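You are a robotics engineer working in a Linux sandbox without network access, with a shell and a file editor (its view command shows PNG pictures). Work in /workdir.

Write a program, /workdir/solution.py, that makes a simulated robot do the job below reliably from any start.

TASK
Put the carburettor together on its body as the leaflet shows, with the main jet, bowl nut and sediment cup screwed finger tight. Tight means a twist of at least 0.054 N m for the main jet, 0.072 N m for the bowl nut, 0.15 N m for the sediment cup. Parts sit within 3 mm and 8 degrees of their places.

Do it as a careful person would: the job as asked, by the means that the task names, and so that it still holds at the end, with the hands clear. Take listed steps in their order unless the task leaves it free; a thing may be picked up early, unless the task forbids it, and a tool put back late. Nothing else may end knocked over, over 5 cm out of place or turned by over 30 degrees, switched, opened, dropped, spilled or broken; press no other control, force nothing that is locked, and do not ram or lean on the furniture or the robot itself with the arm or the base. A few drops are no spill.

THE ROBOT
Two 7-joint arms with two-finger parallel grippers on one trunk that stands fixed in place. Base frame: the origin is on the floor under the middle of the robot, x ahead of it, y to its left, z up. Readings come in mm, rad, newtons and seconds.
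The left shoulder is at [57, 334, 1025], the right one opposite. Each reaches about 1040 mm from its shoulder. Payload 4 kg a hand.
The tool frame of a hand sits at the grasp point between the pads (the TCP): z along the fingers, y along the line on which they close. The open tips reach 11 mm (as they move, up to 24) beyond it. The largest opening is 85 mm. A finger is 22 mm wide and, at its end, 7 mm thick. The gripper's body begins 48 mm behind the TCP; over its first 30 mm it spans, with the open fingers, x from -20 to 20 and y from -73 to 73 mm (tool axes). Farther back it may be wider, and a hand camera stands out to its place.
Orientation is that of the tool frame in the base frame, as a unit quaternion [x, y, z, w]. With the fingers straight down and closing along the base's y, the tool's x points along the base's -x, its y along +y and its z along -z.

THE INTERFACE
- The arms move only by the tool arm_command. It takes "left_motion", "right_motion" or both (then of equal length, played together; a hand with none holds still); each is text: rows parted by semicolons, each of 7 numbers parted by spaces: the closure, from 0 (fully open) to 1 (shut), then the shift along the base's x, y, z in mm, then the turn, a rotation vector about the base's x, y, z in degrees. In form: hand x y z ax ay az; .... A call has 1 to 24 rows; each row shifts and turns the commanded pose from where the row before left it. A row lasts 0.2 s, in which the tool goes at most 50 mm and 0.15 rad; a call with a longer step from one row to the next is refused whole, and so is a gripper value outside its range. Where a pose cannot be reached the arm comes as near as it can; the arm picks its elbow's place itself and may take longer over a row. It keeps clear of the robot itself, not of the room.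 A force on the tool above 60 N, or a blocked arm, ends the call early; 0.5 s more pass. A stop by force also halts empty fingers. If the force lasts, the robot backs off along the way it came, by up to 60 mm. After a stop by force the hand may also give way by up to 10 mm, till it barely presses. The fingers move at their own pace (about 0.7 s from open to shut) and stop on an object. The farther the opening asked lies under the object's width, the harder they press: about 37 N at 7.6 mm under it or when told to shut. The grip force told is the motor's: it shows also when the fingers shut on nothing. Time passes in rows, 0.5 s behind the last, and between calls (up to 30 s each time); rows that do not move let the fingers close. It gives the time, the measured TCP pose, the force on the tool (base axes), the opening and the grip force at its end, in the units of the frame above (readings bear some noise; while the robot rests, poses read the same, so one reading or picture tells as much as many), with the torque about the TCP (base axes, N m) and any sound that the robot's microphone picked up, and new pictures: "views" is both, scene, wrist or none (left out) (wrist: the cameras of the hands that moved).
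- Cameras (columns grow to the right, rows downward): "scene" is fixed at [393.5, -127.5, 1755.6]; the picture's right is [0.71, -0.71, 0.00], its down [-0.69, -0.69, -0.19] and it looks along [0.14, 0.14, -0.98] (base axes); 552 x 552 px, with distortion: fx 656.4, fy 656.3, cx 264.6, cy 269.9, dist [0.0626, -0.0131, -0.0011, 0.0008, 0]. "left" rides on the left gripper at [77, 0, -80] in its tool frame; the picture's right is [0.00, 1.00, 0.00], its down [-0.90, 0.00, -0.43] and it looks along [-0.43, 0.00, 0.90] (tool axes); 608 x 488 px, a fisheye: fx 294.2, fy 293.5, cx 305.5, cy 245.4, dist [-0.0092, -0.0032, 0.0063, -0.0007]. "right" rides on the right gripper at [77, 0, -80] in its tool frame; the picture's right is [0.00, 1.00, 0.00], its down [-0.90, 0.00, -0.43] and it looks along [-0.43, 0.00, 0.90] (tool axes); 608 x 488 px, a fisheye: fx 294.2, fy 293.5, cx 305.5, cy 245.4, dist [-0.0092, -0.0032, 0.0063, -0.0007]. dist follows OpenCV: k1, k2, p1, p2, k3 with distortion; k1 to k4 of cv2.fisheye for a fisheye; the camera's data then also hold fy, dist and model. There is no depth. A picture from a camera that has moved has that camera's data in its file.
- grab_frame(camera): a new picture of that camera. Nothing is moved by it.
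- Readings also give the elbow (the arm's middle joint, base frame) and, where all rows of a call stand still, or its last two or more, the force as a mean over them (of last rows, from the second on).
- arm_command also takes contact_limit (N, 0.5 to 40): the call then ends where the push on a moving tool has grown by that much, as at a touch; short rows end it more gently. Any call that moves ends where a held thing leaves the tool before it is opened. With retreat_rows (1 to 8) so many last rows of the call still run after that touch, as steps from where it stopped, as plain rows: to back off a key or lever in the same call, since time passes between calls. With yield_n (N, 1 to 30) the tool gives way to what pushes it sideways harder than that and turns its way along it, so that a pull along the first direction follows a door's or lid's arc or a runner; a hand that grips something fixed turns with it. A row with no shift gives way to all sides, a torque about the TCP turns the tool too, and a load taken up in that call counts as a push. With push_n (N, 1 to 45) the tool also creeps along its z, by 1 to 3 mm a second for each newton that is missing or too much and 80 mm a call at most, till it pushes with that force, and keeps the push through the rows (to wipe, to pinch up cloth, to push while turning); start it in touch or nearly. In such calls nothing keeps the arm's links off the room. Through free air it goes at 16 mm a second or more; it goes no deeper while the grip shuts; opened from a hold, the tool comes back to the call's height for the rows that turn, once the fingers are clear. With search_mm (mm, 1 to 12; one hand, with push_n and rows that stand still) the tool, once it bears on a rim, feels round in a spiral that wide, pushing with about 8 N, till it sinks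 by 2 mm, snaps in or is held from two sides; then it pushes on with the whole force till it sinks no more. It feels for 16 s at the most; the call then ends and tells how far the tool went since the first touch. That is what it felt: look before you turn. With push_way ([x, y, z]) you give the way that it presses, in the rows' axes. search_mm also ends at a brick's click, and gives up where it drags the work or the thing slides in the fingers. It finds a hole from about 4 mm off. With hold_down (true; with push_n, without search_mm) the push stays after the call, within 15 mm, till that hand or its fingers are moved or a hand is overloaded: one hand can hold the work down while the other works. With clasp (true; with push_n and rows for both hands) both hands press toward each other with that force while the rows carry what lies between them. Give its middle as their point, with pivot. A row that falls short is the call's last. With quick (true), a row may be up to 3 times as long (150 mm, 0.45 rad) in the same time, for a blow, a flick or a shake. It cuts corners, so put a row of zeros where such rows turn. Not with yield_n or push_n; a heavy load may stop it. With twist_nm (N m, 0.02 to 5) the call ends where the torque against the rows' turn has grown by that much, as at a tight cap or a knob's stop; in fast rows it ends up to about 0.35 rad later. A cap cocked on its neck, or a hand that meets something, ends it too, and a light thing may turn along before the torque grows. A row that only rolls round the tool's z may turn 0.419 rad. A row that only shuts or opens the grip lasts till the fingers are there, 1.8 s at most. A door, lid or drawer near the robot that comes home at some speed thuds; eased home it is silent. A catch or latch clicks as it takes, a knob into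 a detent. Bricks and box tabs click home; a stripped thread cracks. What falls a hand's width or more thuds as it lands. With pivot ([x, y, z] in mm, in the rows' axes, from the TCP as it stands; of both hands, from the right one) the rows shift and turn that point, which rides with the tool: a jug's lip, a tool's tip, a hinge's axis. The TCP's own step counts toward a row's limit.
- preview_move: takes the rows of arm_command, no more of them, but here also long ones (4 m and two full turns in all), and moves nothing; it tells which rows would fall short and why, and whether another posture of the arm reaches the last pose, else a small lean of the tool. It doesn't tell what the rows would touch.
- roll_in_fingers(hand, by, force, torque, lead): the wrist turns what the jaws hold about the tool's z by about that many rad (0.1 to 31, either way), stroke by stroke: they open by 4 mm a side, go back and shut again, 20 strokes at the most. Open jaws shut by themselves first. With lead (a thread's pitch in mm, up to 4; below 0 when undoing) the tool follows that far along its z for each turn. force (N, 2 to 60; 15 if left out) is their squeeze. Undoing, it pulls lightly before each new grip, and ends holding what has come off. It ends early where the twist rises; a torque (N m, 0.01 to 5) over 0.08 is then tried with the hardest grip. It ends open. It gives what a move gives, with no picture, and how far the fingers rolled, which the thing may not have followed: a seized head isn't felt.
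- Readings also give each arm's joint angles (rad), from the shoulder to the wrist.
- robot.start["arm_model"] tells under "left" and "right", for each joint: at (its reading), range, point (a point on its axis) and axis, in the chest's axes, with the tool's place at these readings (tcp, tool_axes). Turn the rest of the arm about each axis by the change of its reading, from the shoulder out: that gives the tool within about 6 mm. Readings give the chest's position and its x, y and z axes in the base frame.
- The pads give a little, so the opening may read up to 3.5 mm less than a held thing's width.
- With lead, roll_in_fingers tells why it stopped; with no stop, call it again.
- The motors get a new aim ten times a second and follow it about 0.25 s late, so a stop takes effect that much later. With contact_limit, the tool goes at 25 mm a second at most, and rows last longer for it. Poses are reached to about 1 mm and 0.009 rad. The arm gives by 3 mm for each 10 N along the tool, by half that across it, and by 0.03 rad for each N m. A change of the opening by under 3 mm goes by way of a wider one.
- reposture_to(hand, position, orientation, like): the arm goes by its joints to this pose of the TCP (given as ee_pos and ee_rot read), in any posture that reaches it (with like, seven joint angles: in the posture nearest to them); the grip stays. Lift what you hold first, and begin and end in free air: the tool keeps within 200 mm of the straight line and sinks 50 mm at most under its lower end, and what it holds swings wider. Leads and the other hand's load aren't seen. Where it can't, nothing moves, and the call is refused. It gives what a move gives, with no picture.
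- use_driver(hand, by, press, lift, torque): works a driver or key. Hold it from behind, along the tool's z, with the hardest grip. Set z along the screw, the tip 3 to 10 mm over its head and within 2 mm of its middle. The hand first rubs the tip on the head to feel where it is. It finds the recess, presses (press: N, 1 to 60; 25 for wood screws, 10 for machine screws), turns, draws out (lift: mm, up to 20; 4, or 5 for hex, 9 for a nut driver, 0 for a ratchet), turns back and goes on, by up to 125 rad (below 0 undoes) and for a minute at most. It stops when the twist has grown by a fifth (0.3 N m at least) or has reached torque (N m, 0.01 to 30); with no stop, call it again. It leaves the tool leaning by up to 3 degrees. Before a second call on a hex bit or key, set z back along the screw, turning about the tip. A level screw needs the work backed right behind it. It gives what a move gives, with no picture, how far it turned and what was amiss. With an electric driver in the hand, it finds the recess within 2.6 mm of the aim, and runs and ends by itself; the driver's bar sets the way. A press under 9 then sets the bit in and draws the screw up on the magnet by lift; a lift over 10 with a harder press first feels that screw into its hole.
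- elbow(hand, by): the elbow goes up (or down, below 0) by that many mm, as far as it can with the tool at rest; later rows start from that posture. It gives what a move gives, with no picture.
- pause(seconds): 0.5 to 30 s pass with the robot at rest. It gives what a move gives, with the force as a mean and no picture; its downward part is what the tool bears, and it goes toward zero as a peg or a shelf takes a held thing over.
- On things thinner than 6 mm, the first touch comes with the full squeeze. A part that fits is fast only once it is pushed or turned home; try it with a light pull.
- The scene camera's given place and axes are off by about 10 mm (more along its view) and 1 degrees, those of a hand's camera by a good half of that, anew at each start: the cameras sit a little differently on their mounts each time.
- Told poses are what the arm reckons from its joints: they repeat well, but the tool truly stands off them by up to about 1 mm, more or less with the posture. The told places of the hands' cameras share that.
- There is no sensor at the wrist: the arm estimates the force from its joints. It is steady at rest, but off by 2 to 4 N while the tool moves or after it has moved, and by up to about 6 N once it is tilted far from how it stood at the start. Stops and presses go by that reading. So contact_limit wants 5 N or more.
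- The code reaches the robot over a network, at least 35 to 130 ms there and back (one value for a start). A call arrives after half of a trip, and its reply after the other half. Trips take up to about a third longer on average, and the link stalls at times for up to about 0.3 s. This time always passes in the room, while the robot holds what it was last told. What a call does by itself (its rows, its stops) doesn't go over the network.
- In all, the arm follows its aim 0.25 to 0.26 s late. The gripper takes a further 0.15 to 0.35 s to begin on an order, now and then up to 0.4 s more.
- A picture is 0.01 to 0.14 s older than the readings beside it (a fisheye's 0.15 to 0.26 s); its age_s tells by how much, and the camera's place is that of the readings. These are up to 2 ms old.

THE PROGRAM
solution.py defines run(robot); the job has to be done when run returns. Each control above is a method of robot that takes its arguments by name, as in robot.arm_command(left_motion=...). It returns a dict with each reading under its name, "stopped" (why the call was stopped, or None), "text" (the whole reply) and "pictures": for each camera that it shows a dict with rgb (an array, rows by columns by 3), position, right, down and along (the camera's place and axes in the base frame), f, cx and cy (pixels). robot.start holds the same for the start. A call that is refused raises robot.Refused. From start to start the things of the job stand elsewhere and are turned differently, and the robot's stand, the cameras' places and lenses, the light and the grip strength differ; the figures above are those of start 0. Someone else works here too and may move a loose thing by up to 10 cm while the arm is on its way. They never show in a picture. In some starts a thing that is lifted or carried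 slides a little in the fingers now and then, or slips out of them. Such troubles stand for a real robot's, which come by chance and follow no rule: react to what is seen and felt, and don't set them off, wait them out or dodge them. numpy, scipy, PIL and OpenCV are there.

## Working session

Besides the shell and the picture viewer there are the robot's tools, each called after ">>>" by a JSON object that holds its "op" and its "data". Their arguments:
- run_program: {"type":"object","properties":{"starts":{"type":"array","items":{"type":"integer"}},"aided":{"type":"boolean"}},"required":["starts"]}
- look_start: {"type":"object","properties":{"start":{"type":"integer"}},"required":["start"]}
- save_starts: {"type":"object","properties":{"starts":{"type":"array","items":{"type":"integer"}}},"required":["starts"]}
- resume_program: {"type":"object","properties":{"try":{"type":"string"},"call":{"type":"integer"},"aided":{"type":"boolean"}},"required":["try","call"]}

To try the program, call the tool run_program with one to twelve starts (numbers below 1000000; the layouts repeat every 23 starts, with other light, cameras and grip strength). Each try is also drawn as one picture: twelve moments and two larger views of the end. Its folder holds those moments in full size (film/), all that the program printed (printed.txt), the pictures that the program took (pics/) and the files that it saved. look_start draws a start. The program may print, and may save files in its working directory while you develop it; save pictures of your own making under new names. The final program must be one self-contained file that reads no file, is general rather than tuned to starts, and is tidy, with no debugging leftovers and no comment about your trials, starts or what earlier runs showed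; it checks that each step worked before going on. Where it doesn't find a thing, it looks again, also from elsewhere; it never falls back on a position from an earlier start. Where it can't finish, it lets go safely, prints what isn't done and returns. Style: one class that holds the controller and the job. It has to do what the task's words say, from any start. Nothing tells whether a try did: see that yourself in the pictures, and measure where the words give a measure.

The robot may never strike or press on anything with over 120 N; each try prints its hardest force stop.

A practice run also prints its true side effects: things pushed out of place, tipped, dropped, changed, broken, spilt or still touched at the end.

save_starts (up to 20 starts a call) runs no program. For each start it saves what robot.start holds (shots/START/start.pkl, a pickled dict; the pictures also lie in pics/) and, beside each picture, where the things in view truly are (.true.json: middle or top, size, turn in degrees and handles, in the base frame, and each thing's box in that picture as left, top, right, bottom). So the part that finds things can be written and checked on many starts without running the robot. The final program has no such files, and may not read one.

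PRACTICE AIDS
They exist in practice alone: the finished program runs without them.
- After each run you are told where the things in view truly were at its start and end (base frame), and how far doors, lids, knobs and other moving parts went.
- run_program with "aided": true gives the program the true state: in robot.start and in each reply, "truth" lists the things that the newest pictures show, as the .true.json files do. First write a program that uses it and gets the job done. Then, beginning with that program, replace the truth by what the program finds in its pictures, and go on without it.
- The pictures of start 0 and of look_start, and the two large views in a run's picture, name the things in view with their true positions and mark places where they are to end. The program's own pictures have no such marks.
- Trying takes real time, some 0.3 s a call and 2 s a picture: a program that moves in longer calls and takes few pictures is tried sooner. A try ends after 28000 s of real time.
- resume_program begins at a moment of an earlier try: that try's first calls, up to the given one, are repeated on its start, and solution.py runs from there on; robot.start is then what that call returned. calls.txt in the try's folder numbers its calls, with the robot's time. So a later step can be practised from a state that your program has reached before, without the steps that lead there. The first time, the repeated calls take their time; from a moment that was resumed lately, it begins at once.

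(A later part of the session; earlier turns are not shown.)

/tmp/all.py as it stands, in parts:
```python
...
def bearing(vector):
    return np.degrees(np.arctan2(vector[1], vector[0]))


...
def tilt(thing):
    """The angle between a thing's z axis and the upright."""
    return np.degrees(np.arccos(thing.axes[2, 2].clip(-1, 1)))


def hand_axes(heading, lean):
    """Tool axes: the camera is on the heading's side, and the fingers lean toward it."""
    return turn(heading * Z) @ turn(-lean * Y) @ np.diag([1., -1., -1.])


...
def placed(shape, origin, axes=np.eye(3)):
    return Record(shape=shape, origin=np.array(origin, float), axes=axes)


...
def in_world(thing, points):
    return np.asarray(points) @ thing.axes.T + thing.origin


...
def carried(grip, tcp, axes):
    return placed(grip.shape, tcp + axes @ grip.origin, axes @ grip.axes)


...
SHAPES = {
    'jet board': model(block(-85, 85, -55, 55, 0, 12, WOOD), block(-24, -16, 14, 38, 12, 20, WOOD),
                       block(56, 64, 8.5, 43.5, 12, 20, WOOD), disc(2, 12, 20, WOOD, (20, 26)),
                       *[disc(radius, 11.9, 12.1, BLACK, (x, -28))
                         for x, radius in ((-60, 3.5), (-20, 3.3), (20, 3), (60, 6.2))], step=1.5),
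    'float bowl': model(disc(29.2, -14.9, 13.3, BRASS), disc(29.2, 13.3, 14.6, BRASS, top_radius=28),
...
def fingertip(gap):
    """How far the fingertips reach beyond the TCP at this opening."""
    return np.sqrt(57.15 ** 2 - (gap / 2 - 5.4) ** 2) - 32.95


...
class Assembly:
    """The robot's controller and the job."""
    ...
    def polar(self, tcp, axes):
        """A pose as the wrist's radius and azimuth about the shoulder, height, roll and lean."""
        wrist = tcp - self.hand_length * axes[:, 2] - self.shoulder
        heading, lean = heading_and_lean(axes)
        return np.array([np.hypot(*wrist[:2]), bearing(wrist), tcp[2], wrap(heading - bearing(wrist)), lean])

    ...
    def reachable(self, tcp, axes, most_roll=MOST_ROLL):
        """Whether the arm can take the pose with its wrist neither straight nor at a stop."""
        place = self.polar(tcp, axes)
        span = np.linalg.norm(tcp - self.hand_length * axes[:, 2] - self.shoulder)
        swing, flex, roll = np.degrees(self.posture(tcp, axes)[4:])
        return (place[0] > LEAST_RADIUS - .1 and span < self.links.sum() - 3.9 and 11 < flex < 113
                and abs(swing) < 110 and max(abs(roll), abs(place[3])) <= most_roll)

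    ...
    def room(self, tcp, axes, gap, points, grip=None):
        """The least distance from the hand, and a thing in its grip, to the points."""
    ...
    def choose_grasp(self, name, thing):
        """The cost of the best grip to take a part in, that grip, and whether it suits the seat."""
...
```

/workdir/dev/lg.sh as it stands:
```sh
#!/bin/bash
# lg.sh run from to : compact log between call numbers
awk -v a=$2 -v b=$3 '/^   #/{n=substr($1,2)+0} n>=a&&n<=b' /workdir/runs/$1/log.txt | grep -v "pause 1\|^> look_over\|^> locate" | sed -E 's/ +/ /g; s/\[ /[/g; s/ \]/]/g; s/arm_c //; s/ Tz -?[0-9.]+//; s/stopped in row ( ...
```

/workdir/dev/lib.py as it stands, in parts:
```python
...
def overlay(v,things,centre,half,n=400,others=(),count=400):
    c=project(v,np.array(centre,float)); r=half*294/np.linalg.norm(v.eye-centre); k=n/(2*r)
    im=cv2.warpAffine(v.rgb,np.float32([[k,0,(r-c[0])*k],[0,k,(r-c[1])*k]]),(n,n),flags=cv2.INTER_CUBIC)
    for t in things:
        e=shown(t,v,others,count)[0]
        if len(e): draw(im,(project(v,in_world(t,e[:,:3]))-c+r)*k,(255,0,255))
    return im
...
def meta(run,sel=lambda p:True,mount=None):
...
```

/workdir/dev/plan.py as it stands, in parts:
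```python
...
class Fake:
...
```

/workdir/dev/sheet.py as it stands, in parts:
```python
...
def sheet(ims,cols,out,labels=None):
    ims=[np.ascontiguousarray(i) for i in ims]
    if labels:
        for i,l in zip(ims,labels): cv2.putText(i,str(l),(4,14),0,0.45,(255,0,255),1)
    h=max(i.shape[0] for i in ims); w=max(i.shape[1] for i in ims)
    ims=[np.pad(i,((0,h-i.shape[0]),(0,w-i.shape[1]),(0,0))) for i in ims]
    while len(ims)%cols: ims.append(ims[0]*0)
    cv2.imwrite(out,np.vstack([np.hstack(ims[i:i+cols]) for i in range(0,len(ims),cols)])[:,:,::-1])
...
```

View /workdir/runs/033_start17/film.png

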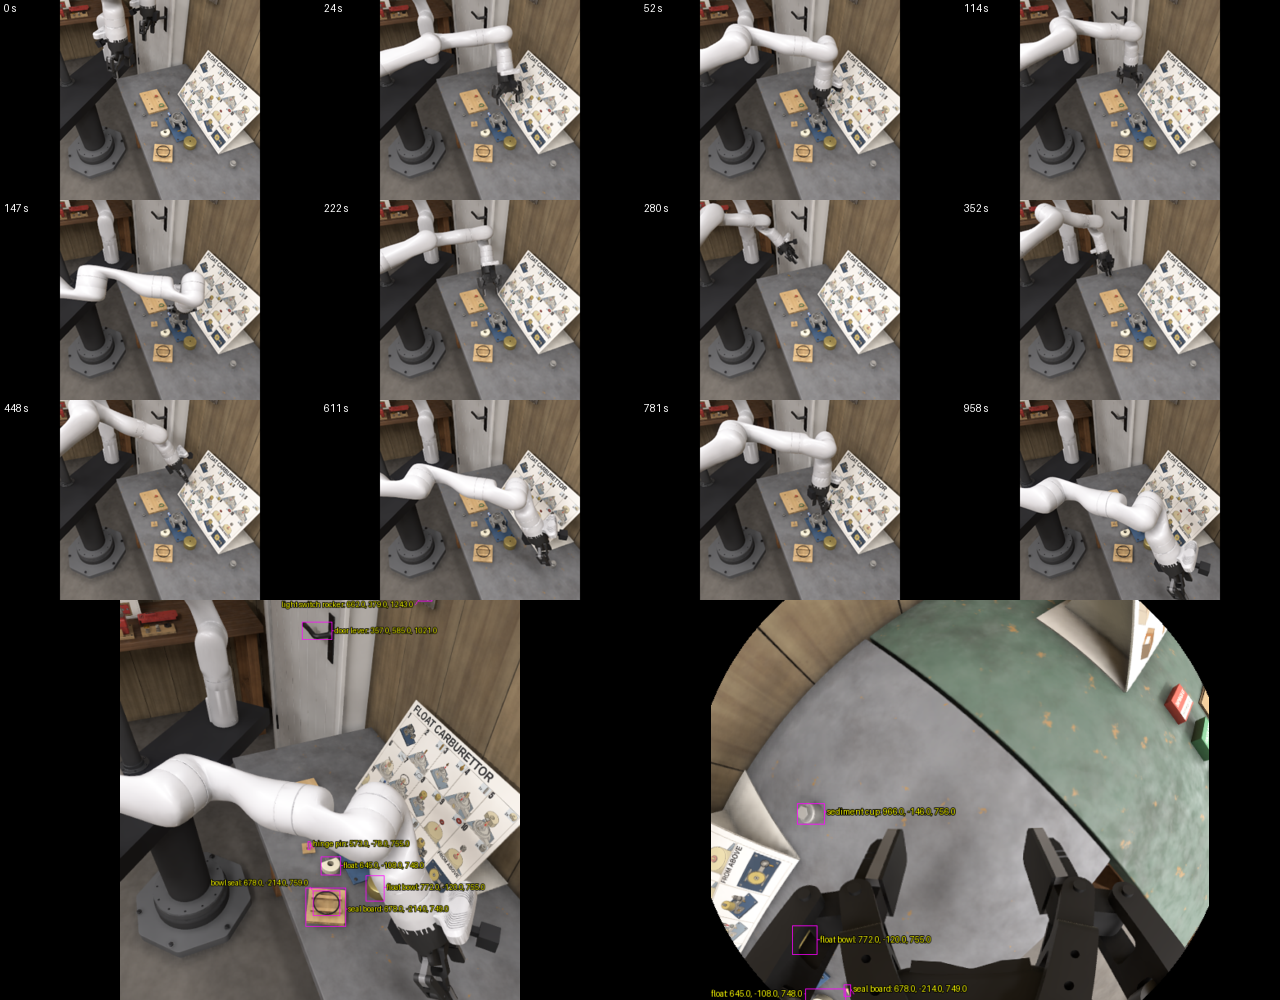

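```bash
cd /workdir; grep -h "out of reach" runs/033_start17/log.txt runs/033_start1/log.txt runs/033_start10/log.txt | sed -E 's/ +/ /g; s/ F \[.*(row [0-9]+:)/ \1/' | cut -c1-200 | sed -n '1p;3p;10,12p'; dev/lg.sh 033_start8 266 325 q | cut -c1-135;  dev/lg.sh 033_start8 160 180 | grep -A3 -B3 roll_ | cut -c1-190 | head -20
```

```text
 #122 258 arm_c 23 [172.8 345.2 788.5] [27.7 -0.1] row 12: the arm would meet the robot's body; short by 20.0 mm and 0.122 rad)
 #136 280 arm_c 19 [359.1 404.3 788.2] [18.3 39.9] row 14: the arm would meet the other arm; short by 7.0 mm and 0.052 rad)
 #672 1414 arm_c 5 [ 765. -118.7 924.2] [45.1 6.4] row 3: joint 4 at its end (1 is at the shoulder); short by 9.0 mm and 0.0 rad)
 #661 1436 arm_c 5 [732.2 -81.6 923.4] [44.8 2.2] row 3: joint 4 at its end (1 is at the shoulder); short by 9.0 mm and 0.0 rad)
= fit 0.24 hinge pin at [292.16 -578.83 754.39] tilt 0 | err [-0.8 -1.8 -0.6] true tilt 15
= choose_grasp hinge pin cost 2 direct True (array([5. , 0. , 19.69]), array([180., 0.]))
> pick hinge pin
 #279 586 7 cl [288.2 -582. 773.9] [25.2 0.] F [-0.2 0.4 0.1] g 36.8 0.0 
= see_grip [4.96 0. 19.51] [-0. 0.] merit 0.37 hinge pin at [292.78 -580.05 779.19] tilt 0 | err [-0.2 -1. 0.2] true tilt 15
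> insert hinge pin
= see_grip [5.02 -0. 19.52] [-0. 0.] merit 0.16 hinge pin at [385.74 -555.49 846.06] tilt 0 | err [-0.3 -0.5 0.1] true tilt 15
 #289 599 8 cl [380.4 -555.5 850.9] [-0.3 0.2] F [0.8 1.5 -0.4] g 26.0 24.1 
= see_grip [5.03 -0. 19.52] [-0. 0.] merit 0.26 hinge pin at [385.75 -555.73 831.81] tilt 0 | err [-0.3 -0.7 -0.2] true tilt 15
 #292 602 4 cl [381.1 -555.6 844.4] [-0.9 -0.2] F [0.3 1.1 0.9] g 26.0 23.7 
 #293 604 5 cl [381.1 -555.7 843.4] [-0.9 -0.2] F [0.8 1.1 1.1] g 26.0 23.9 STOP4 the force on the tool change
= bears hinge pin 84.4 short 5.4
= see_grip [5.03 -0. 19.52] [-0. 0.] merit 0.23 hinge pin at [385.85 -555.78 825.96] tilt 0 | err [-0.1 -0.8 -0.] true tilt 15
 #297 607 1 cl [381.2 -555.6 844.3] [-0.5 -0.2] F [0.2 0.6 -0.6] g 26.0 23.7 
 #298 609 5 cl [381. -555.7 843.4] [-0.5 -0.2] F [0.2 0.9 1.4] g 26.0 23.7 STOP4 the force on the tool change
= bears hinge pin 84.4 short 5.4
= see_grip [5.05 -0. 19.52] [-0. 0.] merit 0.23 hinge pin at [385.87 -555.64 825.66] tilt 0 | err [-0.1 -0.6 -0.3] true tilt 15
 #302 612 1 cl [381. -555.8 845.3] [-0.3 0.5] F [0.1 0.9 -0.9] g 26.0 23.4 
 #304 615 5 cl [381. -556. 843.3] [-0.5 0.9] F [-0.3 1.3 1.] g 26.0 23.6 STOP4 the force on the tool change
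= bears hinge pin 84.4 short 5.4
= see_grip [5.06 -0. 19.52] [-0. 0.] merit 0.25 hinge pin at [386.27 -555.65 825.76] tilt 1 | err [-0.7 -0.6 -0.2] true tilt 14
 #308 618 1 cl [381. -555.6 845.1] [-0.8 0.1] F [0.7 1. -0.5] g 26.0 23.6 
 #311 622 5 cl [379.5 -555.5 841.] [-0.7 0.8] F [1.1 -0.7 -1.] g 26.0 23.8 STOP5 the force on the tool change
= bears hinge pin 82.1 short 3.1
= see_grip [5.13 -0. 19.53] [-0. 0.] merit 0.26 hinge pin at [385.7 -555.6 825.84] tilt 1 | err [-0.3 -0.6 -0.2] true tilt 14
 #315 625 1 cl [380.6 -554.5 844.4] [-1.1 0.] F [0.6 0.6 -0.1] g 26.0 23.3 
 #316 627 5 cl [380.2 -554.9 840.6] [-1.1 0.] F [0.3 0.3 1.1] g 26.0 23.8 STOP5 the force on the tool change
= bears hinge pin 81.6 short 2.6
= see_grip [5.18 -0. 19.54] [-0. 0.] merit 0.26 hinge pin at [385.47 -555.1 826.06] tilt 0 | err [0.5 -1.1 -0.9] true tilt 15
 #320 631 1 cl [381.2 -555.9 844.3] [-1.1 0.] F [-0.6 0.7 -0.5] g 26.0 23.4 
 #322 633 5 cl [380.2 -556. 840.7] [-1.1 -0.6] F [0.8 1. 0.6] g 26.0 23.9 STOP5 the force on the tool change
= bears hinge pin 81.7 short 2.7
hinge pin: it does not go in
> recover
> set_down
 #165 312 3 cl [405.9 -555.7 852.] [-0.1 -0.3] F [1.2 0.6 0.5] g 12.0 23.9 STOP3 the force on the tool change
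= bears main jet 93.0 short 1.0
> screw main jet
 #166 360 roll_ 1 [405.5 -555.8 852.] [179.2 0.2] F [0.2 0. -1.6] g 19.2 0.0 fingers rolled: 12.566 | strokes: 5
 #167 361 1 [405.5 -555.8 852.] [179.2 0.3] F [0.3 0.1 -2.2] g 19.2 0.0 
 #168 420 roll_ 1 [406.4 -556.7 854.5] [-71.8 -0.6] F [1. 0.6 -1.8] g 4.8 20.8 fingers rolled: 10.647 | strokes: 4 | stopped: the grip shut on nothing
= roll ('main jet', 5.499999999999999) the grip shut on nothing
 #169 421 4 [405.9 -556. 854.3] [-6.8 -0.8] F [1.9 3.2 -1.6] g 4.8 2.7 
 #170 422 1 [405.9 -555.9 854.3] [-6.5 -0.9] F [1. 3. -0.8] g 4.8 20.2 
```

```bash
cd /workdir/dev; cat > t1.py <<'E'
from lib import *
from plan import Fake
s=Assembly(Fake(11)); V=meta('033_start11',lambda p:290<p['n']<305); v=V[1]; s.things=dict(v.things); s.table=s.things['body'].origin[2]
t=s.things['hinge pin']; print(t.origin,t.axes,tilt(t)); T=v.p['truth']
for k,x in s.things.items(): print(k,x.origin.round(),round(tilt(x)),k in T and T[k]['centre'],end='; ')
print(s.choose_grasp('hinge pin',t))
for h in 0,180:
  for lean in -10,0,10:
    axes=hand_axes(bearing(t.axes[:,0])+h,lean); tcp=in_world(t,-4*Z)-axes@[5,0,fingertip(26)]
    print(h,lean,s.polar(tcp,axes).round(),s.reachable(tcp,axes),[(k,round(s.room(tcp,axes,g,in_world(x,x.shape.points)),1)) for k,x in s.things.items() for g in (26,37) if k!='hinge pin' and s.room(tcp,axes,g,in_world(x,x.shape.points))<2])
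ims=[overlay(v,[t,s.things['notched rest']],t.origin,26,400,count=150) for v in V[:2]]
for run,a,b in ('033_start8',270,292),('033_start1',255,276):
    for v in meta(run,lambda p:a<p['n']<b+3 and p['part']=='hinge pin')[1:6]:
        x=carried(placed(SHAPES['hinge pin'],*v.p['grip']),v.p['P'],v.p['R']) if v.p['held'] else v.things['hinge pin']
        ims.append(overlay(v,[x],x.origin,26,400,count=100)); print(run,v.n,v.p['held'])
sheet(ims,4,'/workdir/v/a.png')
E
python3 t1.py
```

```text
[ 319.46 -444.08  755.13] [[ 0.97  0.24  0.  ]
 [-0.24  0.97  0.  ]
 [ 0.    0.    1.  ]] 1.2074182697257333e-06
body [ 405. -455.  740.] 0 False; leaflet [ 504. -423.  740.] 0 False; jet board [ 369. -273.  740.] 0 [369.0, -273.0, 750.0]; float bowl [ 256. -535.  755.] 0 [255.0, -535.0, 755.0]; seal board [ 379. -691.  740.] 0 [379.0, -690.0, 749.0]; bowl seal [ 379. -691.  759.] 0 [379.0, -690.0, 759.0]; cup seal [ 395. -333.  761.] 0 [395.0, -332.0, 761.0]; fibre washer [ 395. -253.  761.] 0 [394.0, -252.0, 761.0]; sediment cup [ 419. -597.  757.] 0 [419.0, -596.0, 756.0]; fuel strainer [ 461. -321.  751.] 0 [461.0, -320.0, 751.0]; bowl nut [ 466. -195.  746.] 0 [466.0, -195.0, 745.0]; emulsion tube [ 405. -455.  804.] 0 [405.0, -455.0, 804.0]; main jet [ 405. -455.  829.] 0 [405.0, -455.0, 829.0]; float needle [ 390. -455.  804.] 0 [390.0, -455.0, 804.0]; float [ 405. -455.  814.] 0 [405.0, -455.0, 814.0]; notched rest [ 320. -444.  740.] 0 [320.0, -444.0, 747.0]; hinge pin [ 319. -444.  755.] 0 [321.0, -444.0, 755.0]; (inf, None, None)
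0 -10 [336. -22. 775.   8. -10.] True [('body', np.float64(0.8)), ('body', np.float64(0.8)), ('main jet', np.float64(-4.0)), ('main jet', np.float64(-4.0)), ('float', np.float64(-3.9)), ('float', np.float64(-3.9))]
0 0 [278. -24. 775.  10.   0.] True [('main jet', np.float64(-4.0)), ('main jet', np.float64(-4.0))]
0 10 [222. -27. 774.  13.  10.] False []
180 -10 [ 231.  -26.  775. -168.  -10.] False []
180 0 [ 288.  -24.  775. -170.    0.] False []
180 10 [ 345.  -22.  774. -172.   10.] False []
033_start8 278 None
033_start8 285 hinge pin
033_start8 288 hinge pin
033_start8 291 hinge pin
033_start1 263 None
033_start1 271 hinge pin
033_start1 274 hinge pin
```

View /workdir/v/a.png

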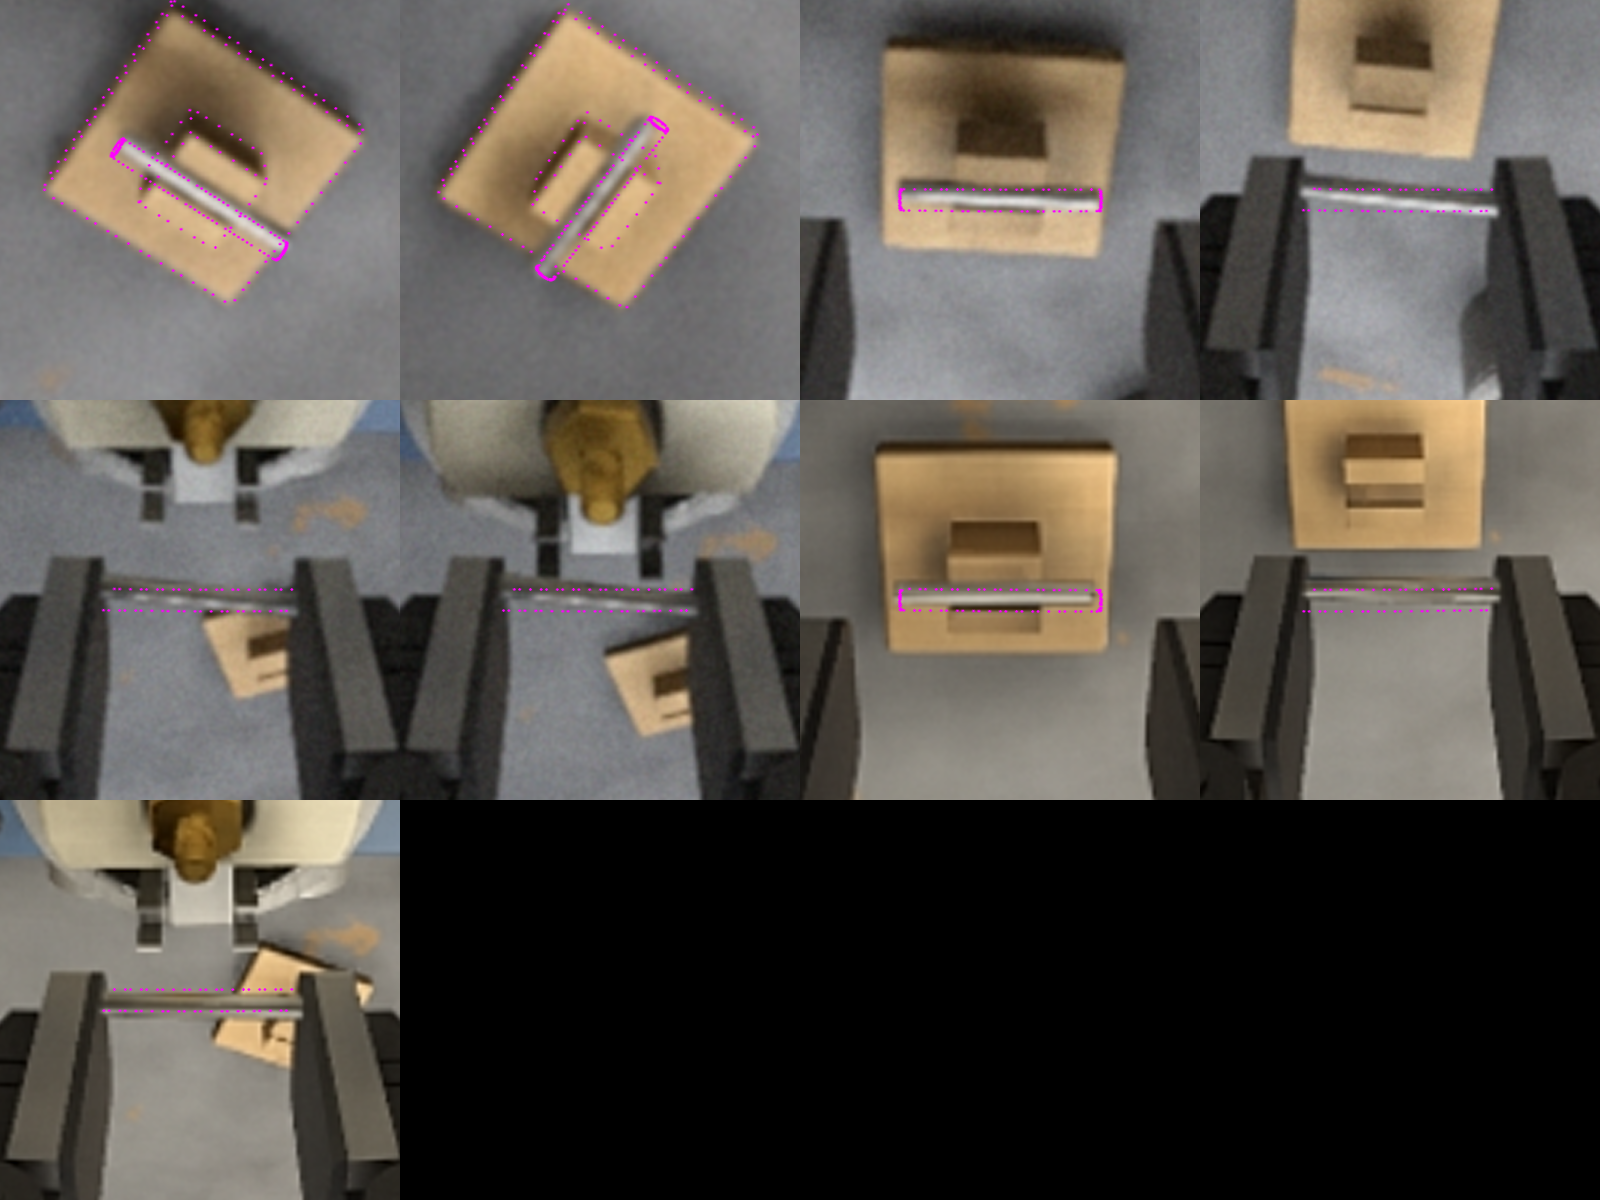

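```bash
cd /workdir; dev/lg.sh 033_start8 340 358 | cut -c1-135 | grep -v "^ #.*\] g 3[0-9]\|^ #.*g 60"; dev/lg.sh 033_start8 168 192 | cut -c1-135;  dev/lg.sh 033_start1 268 276 q | cut -c1-150
```

```text
 #343 668 1 [310.7 -698.3 763.4] [31.5 -0.3] F [1.1 0.5 1.3] g 26.0 23.7 
 #345 671 4 [310.6 -698.1 768.6] [31.5 -0.3] F [-0.4 1.3 -2.1] g 26.0 24.0 
 #346 672 3 [310.6 -698. 787.5] [31.4 -0.3] F [1.3 1.4 -2.1] g 26.0 23.1 
= see_grip [5.56 -0. 22.52] [0. -0.] merit 0.51 hinge pin at [315.18 -695.01 764.65] tilt 0 | err [0.2 -1. -1.3] true tilt 15
> insert hinge pin
 #349 676 10 [380.2 -555.5 868.] [0.2 -0.] F [0.4 0.5 0.4] g 26.0 23.2 
= see_grip [5.54 -0. 22.52] [0. -0.] merit 0.37 hinge pin at [385.78 -555.86 845.89] tilt 0 | err [0.8 -0.9 -1.1] true tilt 15
 #352 680 7 cl [380. -556.2 854.1] [-0.1 -0.] F [0.3 0.9 -0.2] g 26.0 23.8 
= see_grip [5.55 -0. 22.52] [0. -0.] merit 0.38 hinge pin at [385.45 -555.74 832.28] tilt 0 | err [0.5 -0.7 -0.7] true tilt 15
 #355 683 4 cl [380.5 -555.7 846.8] [0.1 0.] F [0.2 2. 0.2] g 26.0 23.8 
 #356 684 1 [380.5 -555.9 847.2] [0.1 0.] F [0. 1.5 -0.1] g 26.0 24.2 
 #357 686 5 cl [380.1 -556.1 840.5] [0.5 0.1] F [-0.1 0.1 4.4] g 26.0 24.4 
 #168 420 roll_ 1 [406.4 -556.7 854.5] [-71.8 -0.6] F [1. 0.6 -1.8] g 4.8 20.8 fingers rolled: 10.647 | strokes: 4 | stopped: the grip 
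= roll ('main jet', 5.499999999999999) the grip shut on nothing
 #169 421 4 [405.9 -556. 854.3] [-6.8 -0.8] F [1.9 3.2 -1.6] g 4.8 2.7 
 #170 422 1 [405.9 -555.9 854.3] [-6.5 -0.9] F [1. 3. -0.8] g 4.8 20.2 
 #172 426 8 [405.9 -555.9 854.2] [-29.8 -1.] F [0.9 3.4 -1.3] g 4.4 20.9 
 #173 428 5 [406. -556. 854.1] [-43.9 -1.3] F [0.2 4.3 -1.2] g 4.4 20.6 
 #174 429 5 [406. -555.8 854.1] [-57.8 -1.] F [1. 4.5 -0.4] g 4.4 20.6 
 #175 431 5 [406.1 -556. 854.] [-71.8 -1.3] F [0.8 3.3 -0.2] g 4.4 21.2 
 #176 432 5 [406.1 -555.8 854.] [-86. -0.7] F [0.9 4.3 -1.8] g 4.4 21.1 
 #177 434 1 [405.8 -557. 854.1] [-86. -0.7] F [0.5 0. -0.1] g 22.8 0.0 
 #178 436 6 [406.3 -556.9 854.] [14.6 -1.] F [0.9 1.1 -1.] g 22.8 0.0 
 #179 437 1 [406.3 -556. 854.8] [14.5 -1.] F [0.9 3.5 1.5] g 4.8 20.3 
 #181 440 8 [406.2 -556.1 854.7] [5.7 -0.9] F [-0.5 1.7 -0.3] g 4.4 20.5 STOP5 the torque grew by the amoun
 #182 441 5 [406.2 -556.1 854.7] [-8.4 -0.9] F [1.4 0.7 -1.4] g 4.4 20.8 
 #183 443 5 [406.1 -556.2 854.7] [-22.4 -1.] F [0.8 -0.5 -0.8] g 4.4 21.0 
 #184 445 5 [406.2 -556.3 854.6] [-36.3 -1.1] F [-0.4 0.8 -0.4] g 4.8 20.7 
 #185 446 5 [406.2 -556.3 854.6] [-50.3 -1.4] F [0.3 1.6 -0.6] g 4.4 20.9 
 #186 447 1 [406.2 -556.3 854.6] [-50.3 -1.4] F [1.1 1.4 -0.1] g 22.8 0.1 
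= tighten main jet True
 #187 449 4 [406. -555.8 879.4] [-50.3 -1.3] F [0.5 1.6 -2.5] g 22.8 0.0 
 #188 450 1 [406. -555.8 879.4] [-50.3 -1.4] F [0.4 0.7 -2.1] g 0.0 19.5 
 #189 452 9 [412.8 -558.5 886.3] [-0.2 0.3] F [1.1 1.7 -0.6] g 0.0 18.9 
 #190 454 elbow 1 [412.8 -559. 886.3] [-0.2 0.3] F [1. 1.1 -0.4] g 0.0 19.5 
 #191 455 1 [412.9 -557.9 873.8] [-0.2 -0.1] F [-0.1 0.4 0.5] g 0.0 18.9 
 #192 457 7 cl [412.7 -559. 866.6] [-0.2 -0.1] F [1.2 1.6 -0.2] g 0.0 19.2 STOP7 the force on the tool change
= see_grip [5.24 -0. 18.9] [-0. 0.] merit 0.23 hinge pin at [665.92 -154.94 780.4] tilt 0 | err [-1.1 -0.9 0.4] true tilt 15
> insert hinge pin
= SLID [5.27 -0. 22.68] [-13.4 -0.1] hinge pin at [701.17 -84.9 842.5] tilt 13 | err [-0.8 -0.9 -3.5] true tilt 15
hinge pin: it has slid in the fingers
> recover
> set_down
```

```bash
cd /workdir; for r in runs/032_start{0,9,16} runs/033_start{1,8,10,11,15,19}; do echo -n "$r: "; awk '/^> screw/{printf "\n   %s %s:", $3,$4; match(last,/\[[^]]*\]/); split(substr(last,RSTART+1,RLENGTH-2),a," "); z0=a[3]; on=1; next} /^   #/{last=$0; if(on&&/roll_/){match($0,/\[[^]]*\]/); split(substr($0,RSTART+1,RLENGTH-2),a," "); match($0,/rolled: [0-9.]+/); printf " %+.1f(%s)", a[3]-z0, substr($0,RSTART+8,4)}} /^= tighten/{on=0; match(last,/\[[^]]*\]/); split(substr(last,RSTART+1,RLENGTH-2),a," "); printf " end %+.1f", a[3]-z0}' $r/log.txt | tr -d '\n' | sed 's/  */ /g'; echo; done; dev/lg.sh 033_start15 305 345 q | cut -c1-150; dev/lg.sh 033_start15 362 378 q | cut -c1-150
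```

```text
runs/032_start0:  main jet: -2.8(12.5) -3.0(11.9) end -2.8 bowl nut: -2.1(12.5) -3.2(12.5) -4.3(12.4) -3.9(0.82) end -4.8 sediment cup: -1.0(12.5) -0.5(6.51) end +0.5
runs/032_start9:  main jet: -1.3(12.5) -2.5(11.9) end -2.5 bowl nut: -2.0(12.5) -3.8(12.5) -5.0(12.5) -5.4(0.47) end -5.3 sediment cup: -2.0(12.5) -2.4(6.28) end -2.2
runs/032_start16:  main jet: -1.9(12.5) -3.7(11.8) end -3.0 bowl nut: -1.7(12.5) -2.5(12.5) -3.0(12.5) -3.3(0.48) end -4.0 sediment cup: -2.3(12.5) -3.1(6.65) end -2.6
runs/033_start1:  main jet: -1.2(12.5) -3.7(11.9) end -4.2 bowl nut: -1.8(12.5) -2.8(12.5) -5.0(12.5) -5.1(0.82) end -4.1 sediment cup: -0.7(12.5) -0.7(5.79) end -0.4
runs/033_start8:  main jet: +0.0(12.5) +2.5(10.6) end +2.6 bowl nut: -1.6(12.5) -2.8(12.5) -3.1(12.5) -3.1(0.83) end -3.3 sediment cup: -2.3(12.5) -2.8(6.38) end -2.9
runs/033_start10:  main jet: -1.8(12.5) -2.8(11.9) end -2.9 bowl nut: -1.1(12.5) -1.9(12.5) -2.8(12.5) -2.7(0.48) end -3.2 sediment cup: -3.0(12.5) -4.8(6.30) end -4.7
runs/033_start11:  main jet: -1.1(12.5) -2.5(11.9) end -2.8
runs/033_start15:  main jet: -1.6(12.5) -3.6(11.9) end -3.9 bowl nut: -0.1(12.5) -1.5(12.5) -2.0(12.1) end -2.6 sediment cup: -1.9(12.5) -2.1(5.77) end -2.6
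runs/033_start19:  main jet: -1.6(12.5) -2.6(11.9) end -3.7
 #306 620 3 cl [331.6 -253.2 782.4] [22.6 -0.1] F [-0.4 -0.4 3.4] g 14.8 0.1 STOP3 the force on the tool change
= see_grip [0.07 -26.9 21.56] [-0.9 2.] merit 0.59 bowl seal at [321.45 -228.27 784.98] tilt 2 | err [0.5 0.7 -0.] true tilt 2
> insert bowl seal
 #313 628 11 [354.3 -232.4 857.8] [19. 0.4] F [0.7 -0.1 1.2] g 2.0 0.1 STOP5 the held thing left the tool
bowl seal: it slipped out of the fingers
> recover
= fit -0.25 bowl seal at [347.67 -214.57 740.96] tilt 0 | err [-24.3 4.4 -10.] true tilt 19
= fit -0.01 bowl seal at [318.39 -227.93 759.] tilt 0 | err [-53.6 -8.9 8.] true tilt 19
= fit -0.35 bowl seal at [432.64 -170.62 740.96] tilt 0 | err [60.6 48.4 -10.] true tilt 19
= fit 0.62 bowl seal at [372.32 -218.45 750.44] tilt 19 | err [0.3 0.6 -0.6] true tilt 19
= fit 0.63 bowl seal at [372.43 -218.64 750.43] tilt 19 | err [0.4 0.4 -0.6] true tilt 19
= choose_grasp bowl seal cost 5 direct True (array([-0.02, -26.95, 23.91]), array([-7., -6.]))
> pick bowl seal
 #337 676 7 cl [382.1 -245.5 772.] [-0.7 -25.2] F [1.4 0.4 1.2] g 16.0 0.1 
bowl seal: the fingers missed it
> recover
= see_grip [0.22 -26.9 19.89] [4.3 0.8] merit 0.61 bowl seal at [455.15 -100.64 848.13] tilt 1 | err [0.1 -0.6 1.1] true tilt 1
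 #366 715 8 cl [453.7 -132.1 854.1] [0.1 4.2] F [-0.6 -0.5 2.] g 4.8 15.1 
= see_grip [0.21 -26.89 19.84] [4.3 0.8] merit 0.60 bowl seal at [455.37 -105.39 834.05] tilt 0 | err [0.4 -0.4 1.1] true tilt 0
 #369 718 4 cl [453.4 -131.1 847.2] [0.1 4.2] F [-0.6 0.4 3.1] g 4.8 14.6 
> seated bowl seal
SEAT bowl seal 0.27 stuck 0.45 (array([0.65, 0.5 , 10.94]), 7) | true (array([-0.72, -1.87, 4.04]), 7)
SEAT bowl seal 0.33 stuck 0.38 (array([0.92, 0.08, 6.59]), 1) | true (array([-0.72, -1.87, 4.04]), 7)
CHECKPOINT float bowl 378 cpu 201 real 1503
```

```bash
cd /workdir && ls && wc -l src/*.py dev/harness.py && cat build.sh
```

```text
__pycache__
build.sh
dev
old
pics
runs
shots
solution.py
src
start0
v
  200 src/a_geometry.py
  138 src/b_models.py
  285 src/c_vision.py
   47 src/d_head.py
  195 src/e_motion.py
  220 src/f_finding.py
  372 src/g_job.py
   84 dev/harness.py
 1541 total
#!/bin/bash
# build.sh [resume-run part-name] ; STOP=part ; FINAL=1
cd /workdir; cat src/[a-g]_*.py > solution.py
[ -n "$FINAL" ] && exit
R=None; [ -n "$1" ] && R="'/workdir/runs/$1/ck_${2// /_}.pkl'" && grep "CHECKPOINT $2 [0-9]" runs/$1/log.txt
echo "RESUME=$R; STOP='$STOP'" >> solution.py; cat dev/harness.py >> solution.py; [ -n "$EXTRA" ] && cat $EXTRA >> solution.py; python3 -m py_compile solution.py
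```

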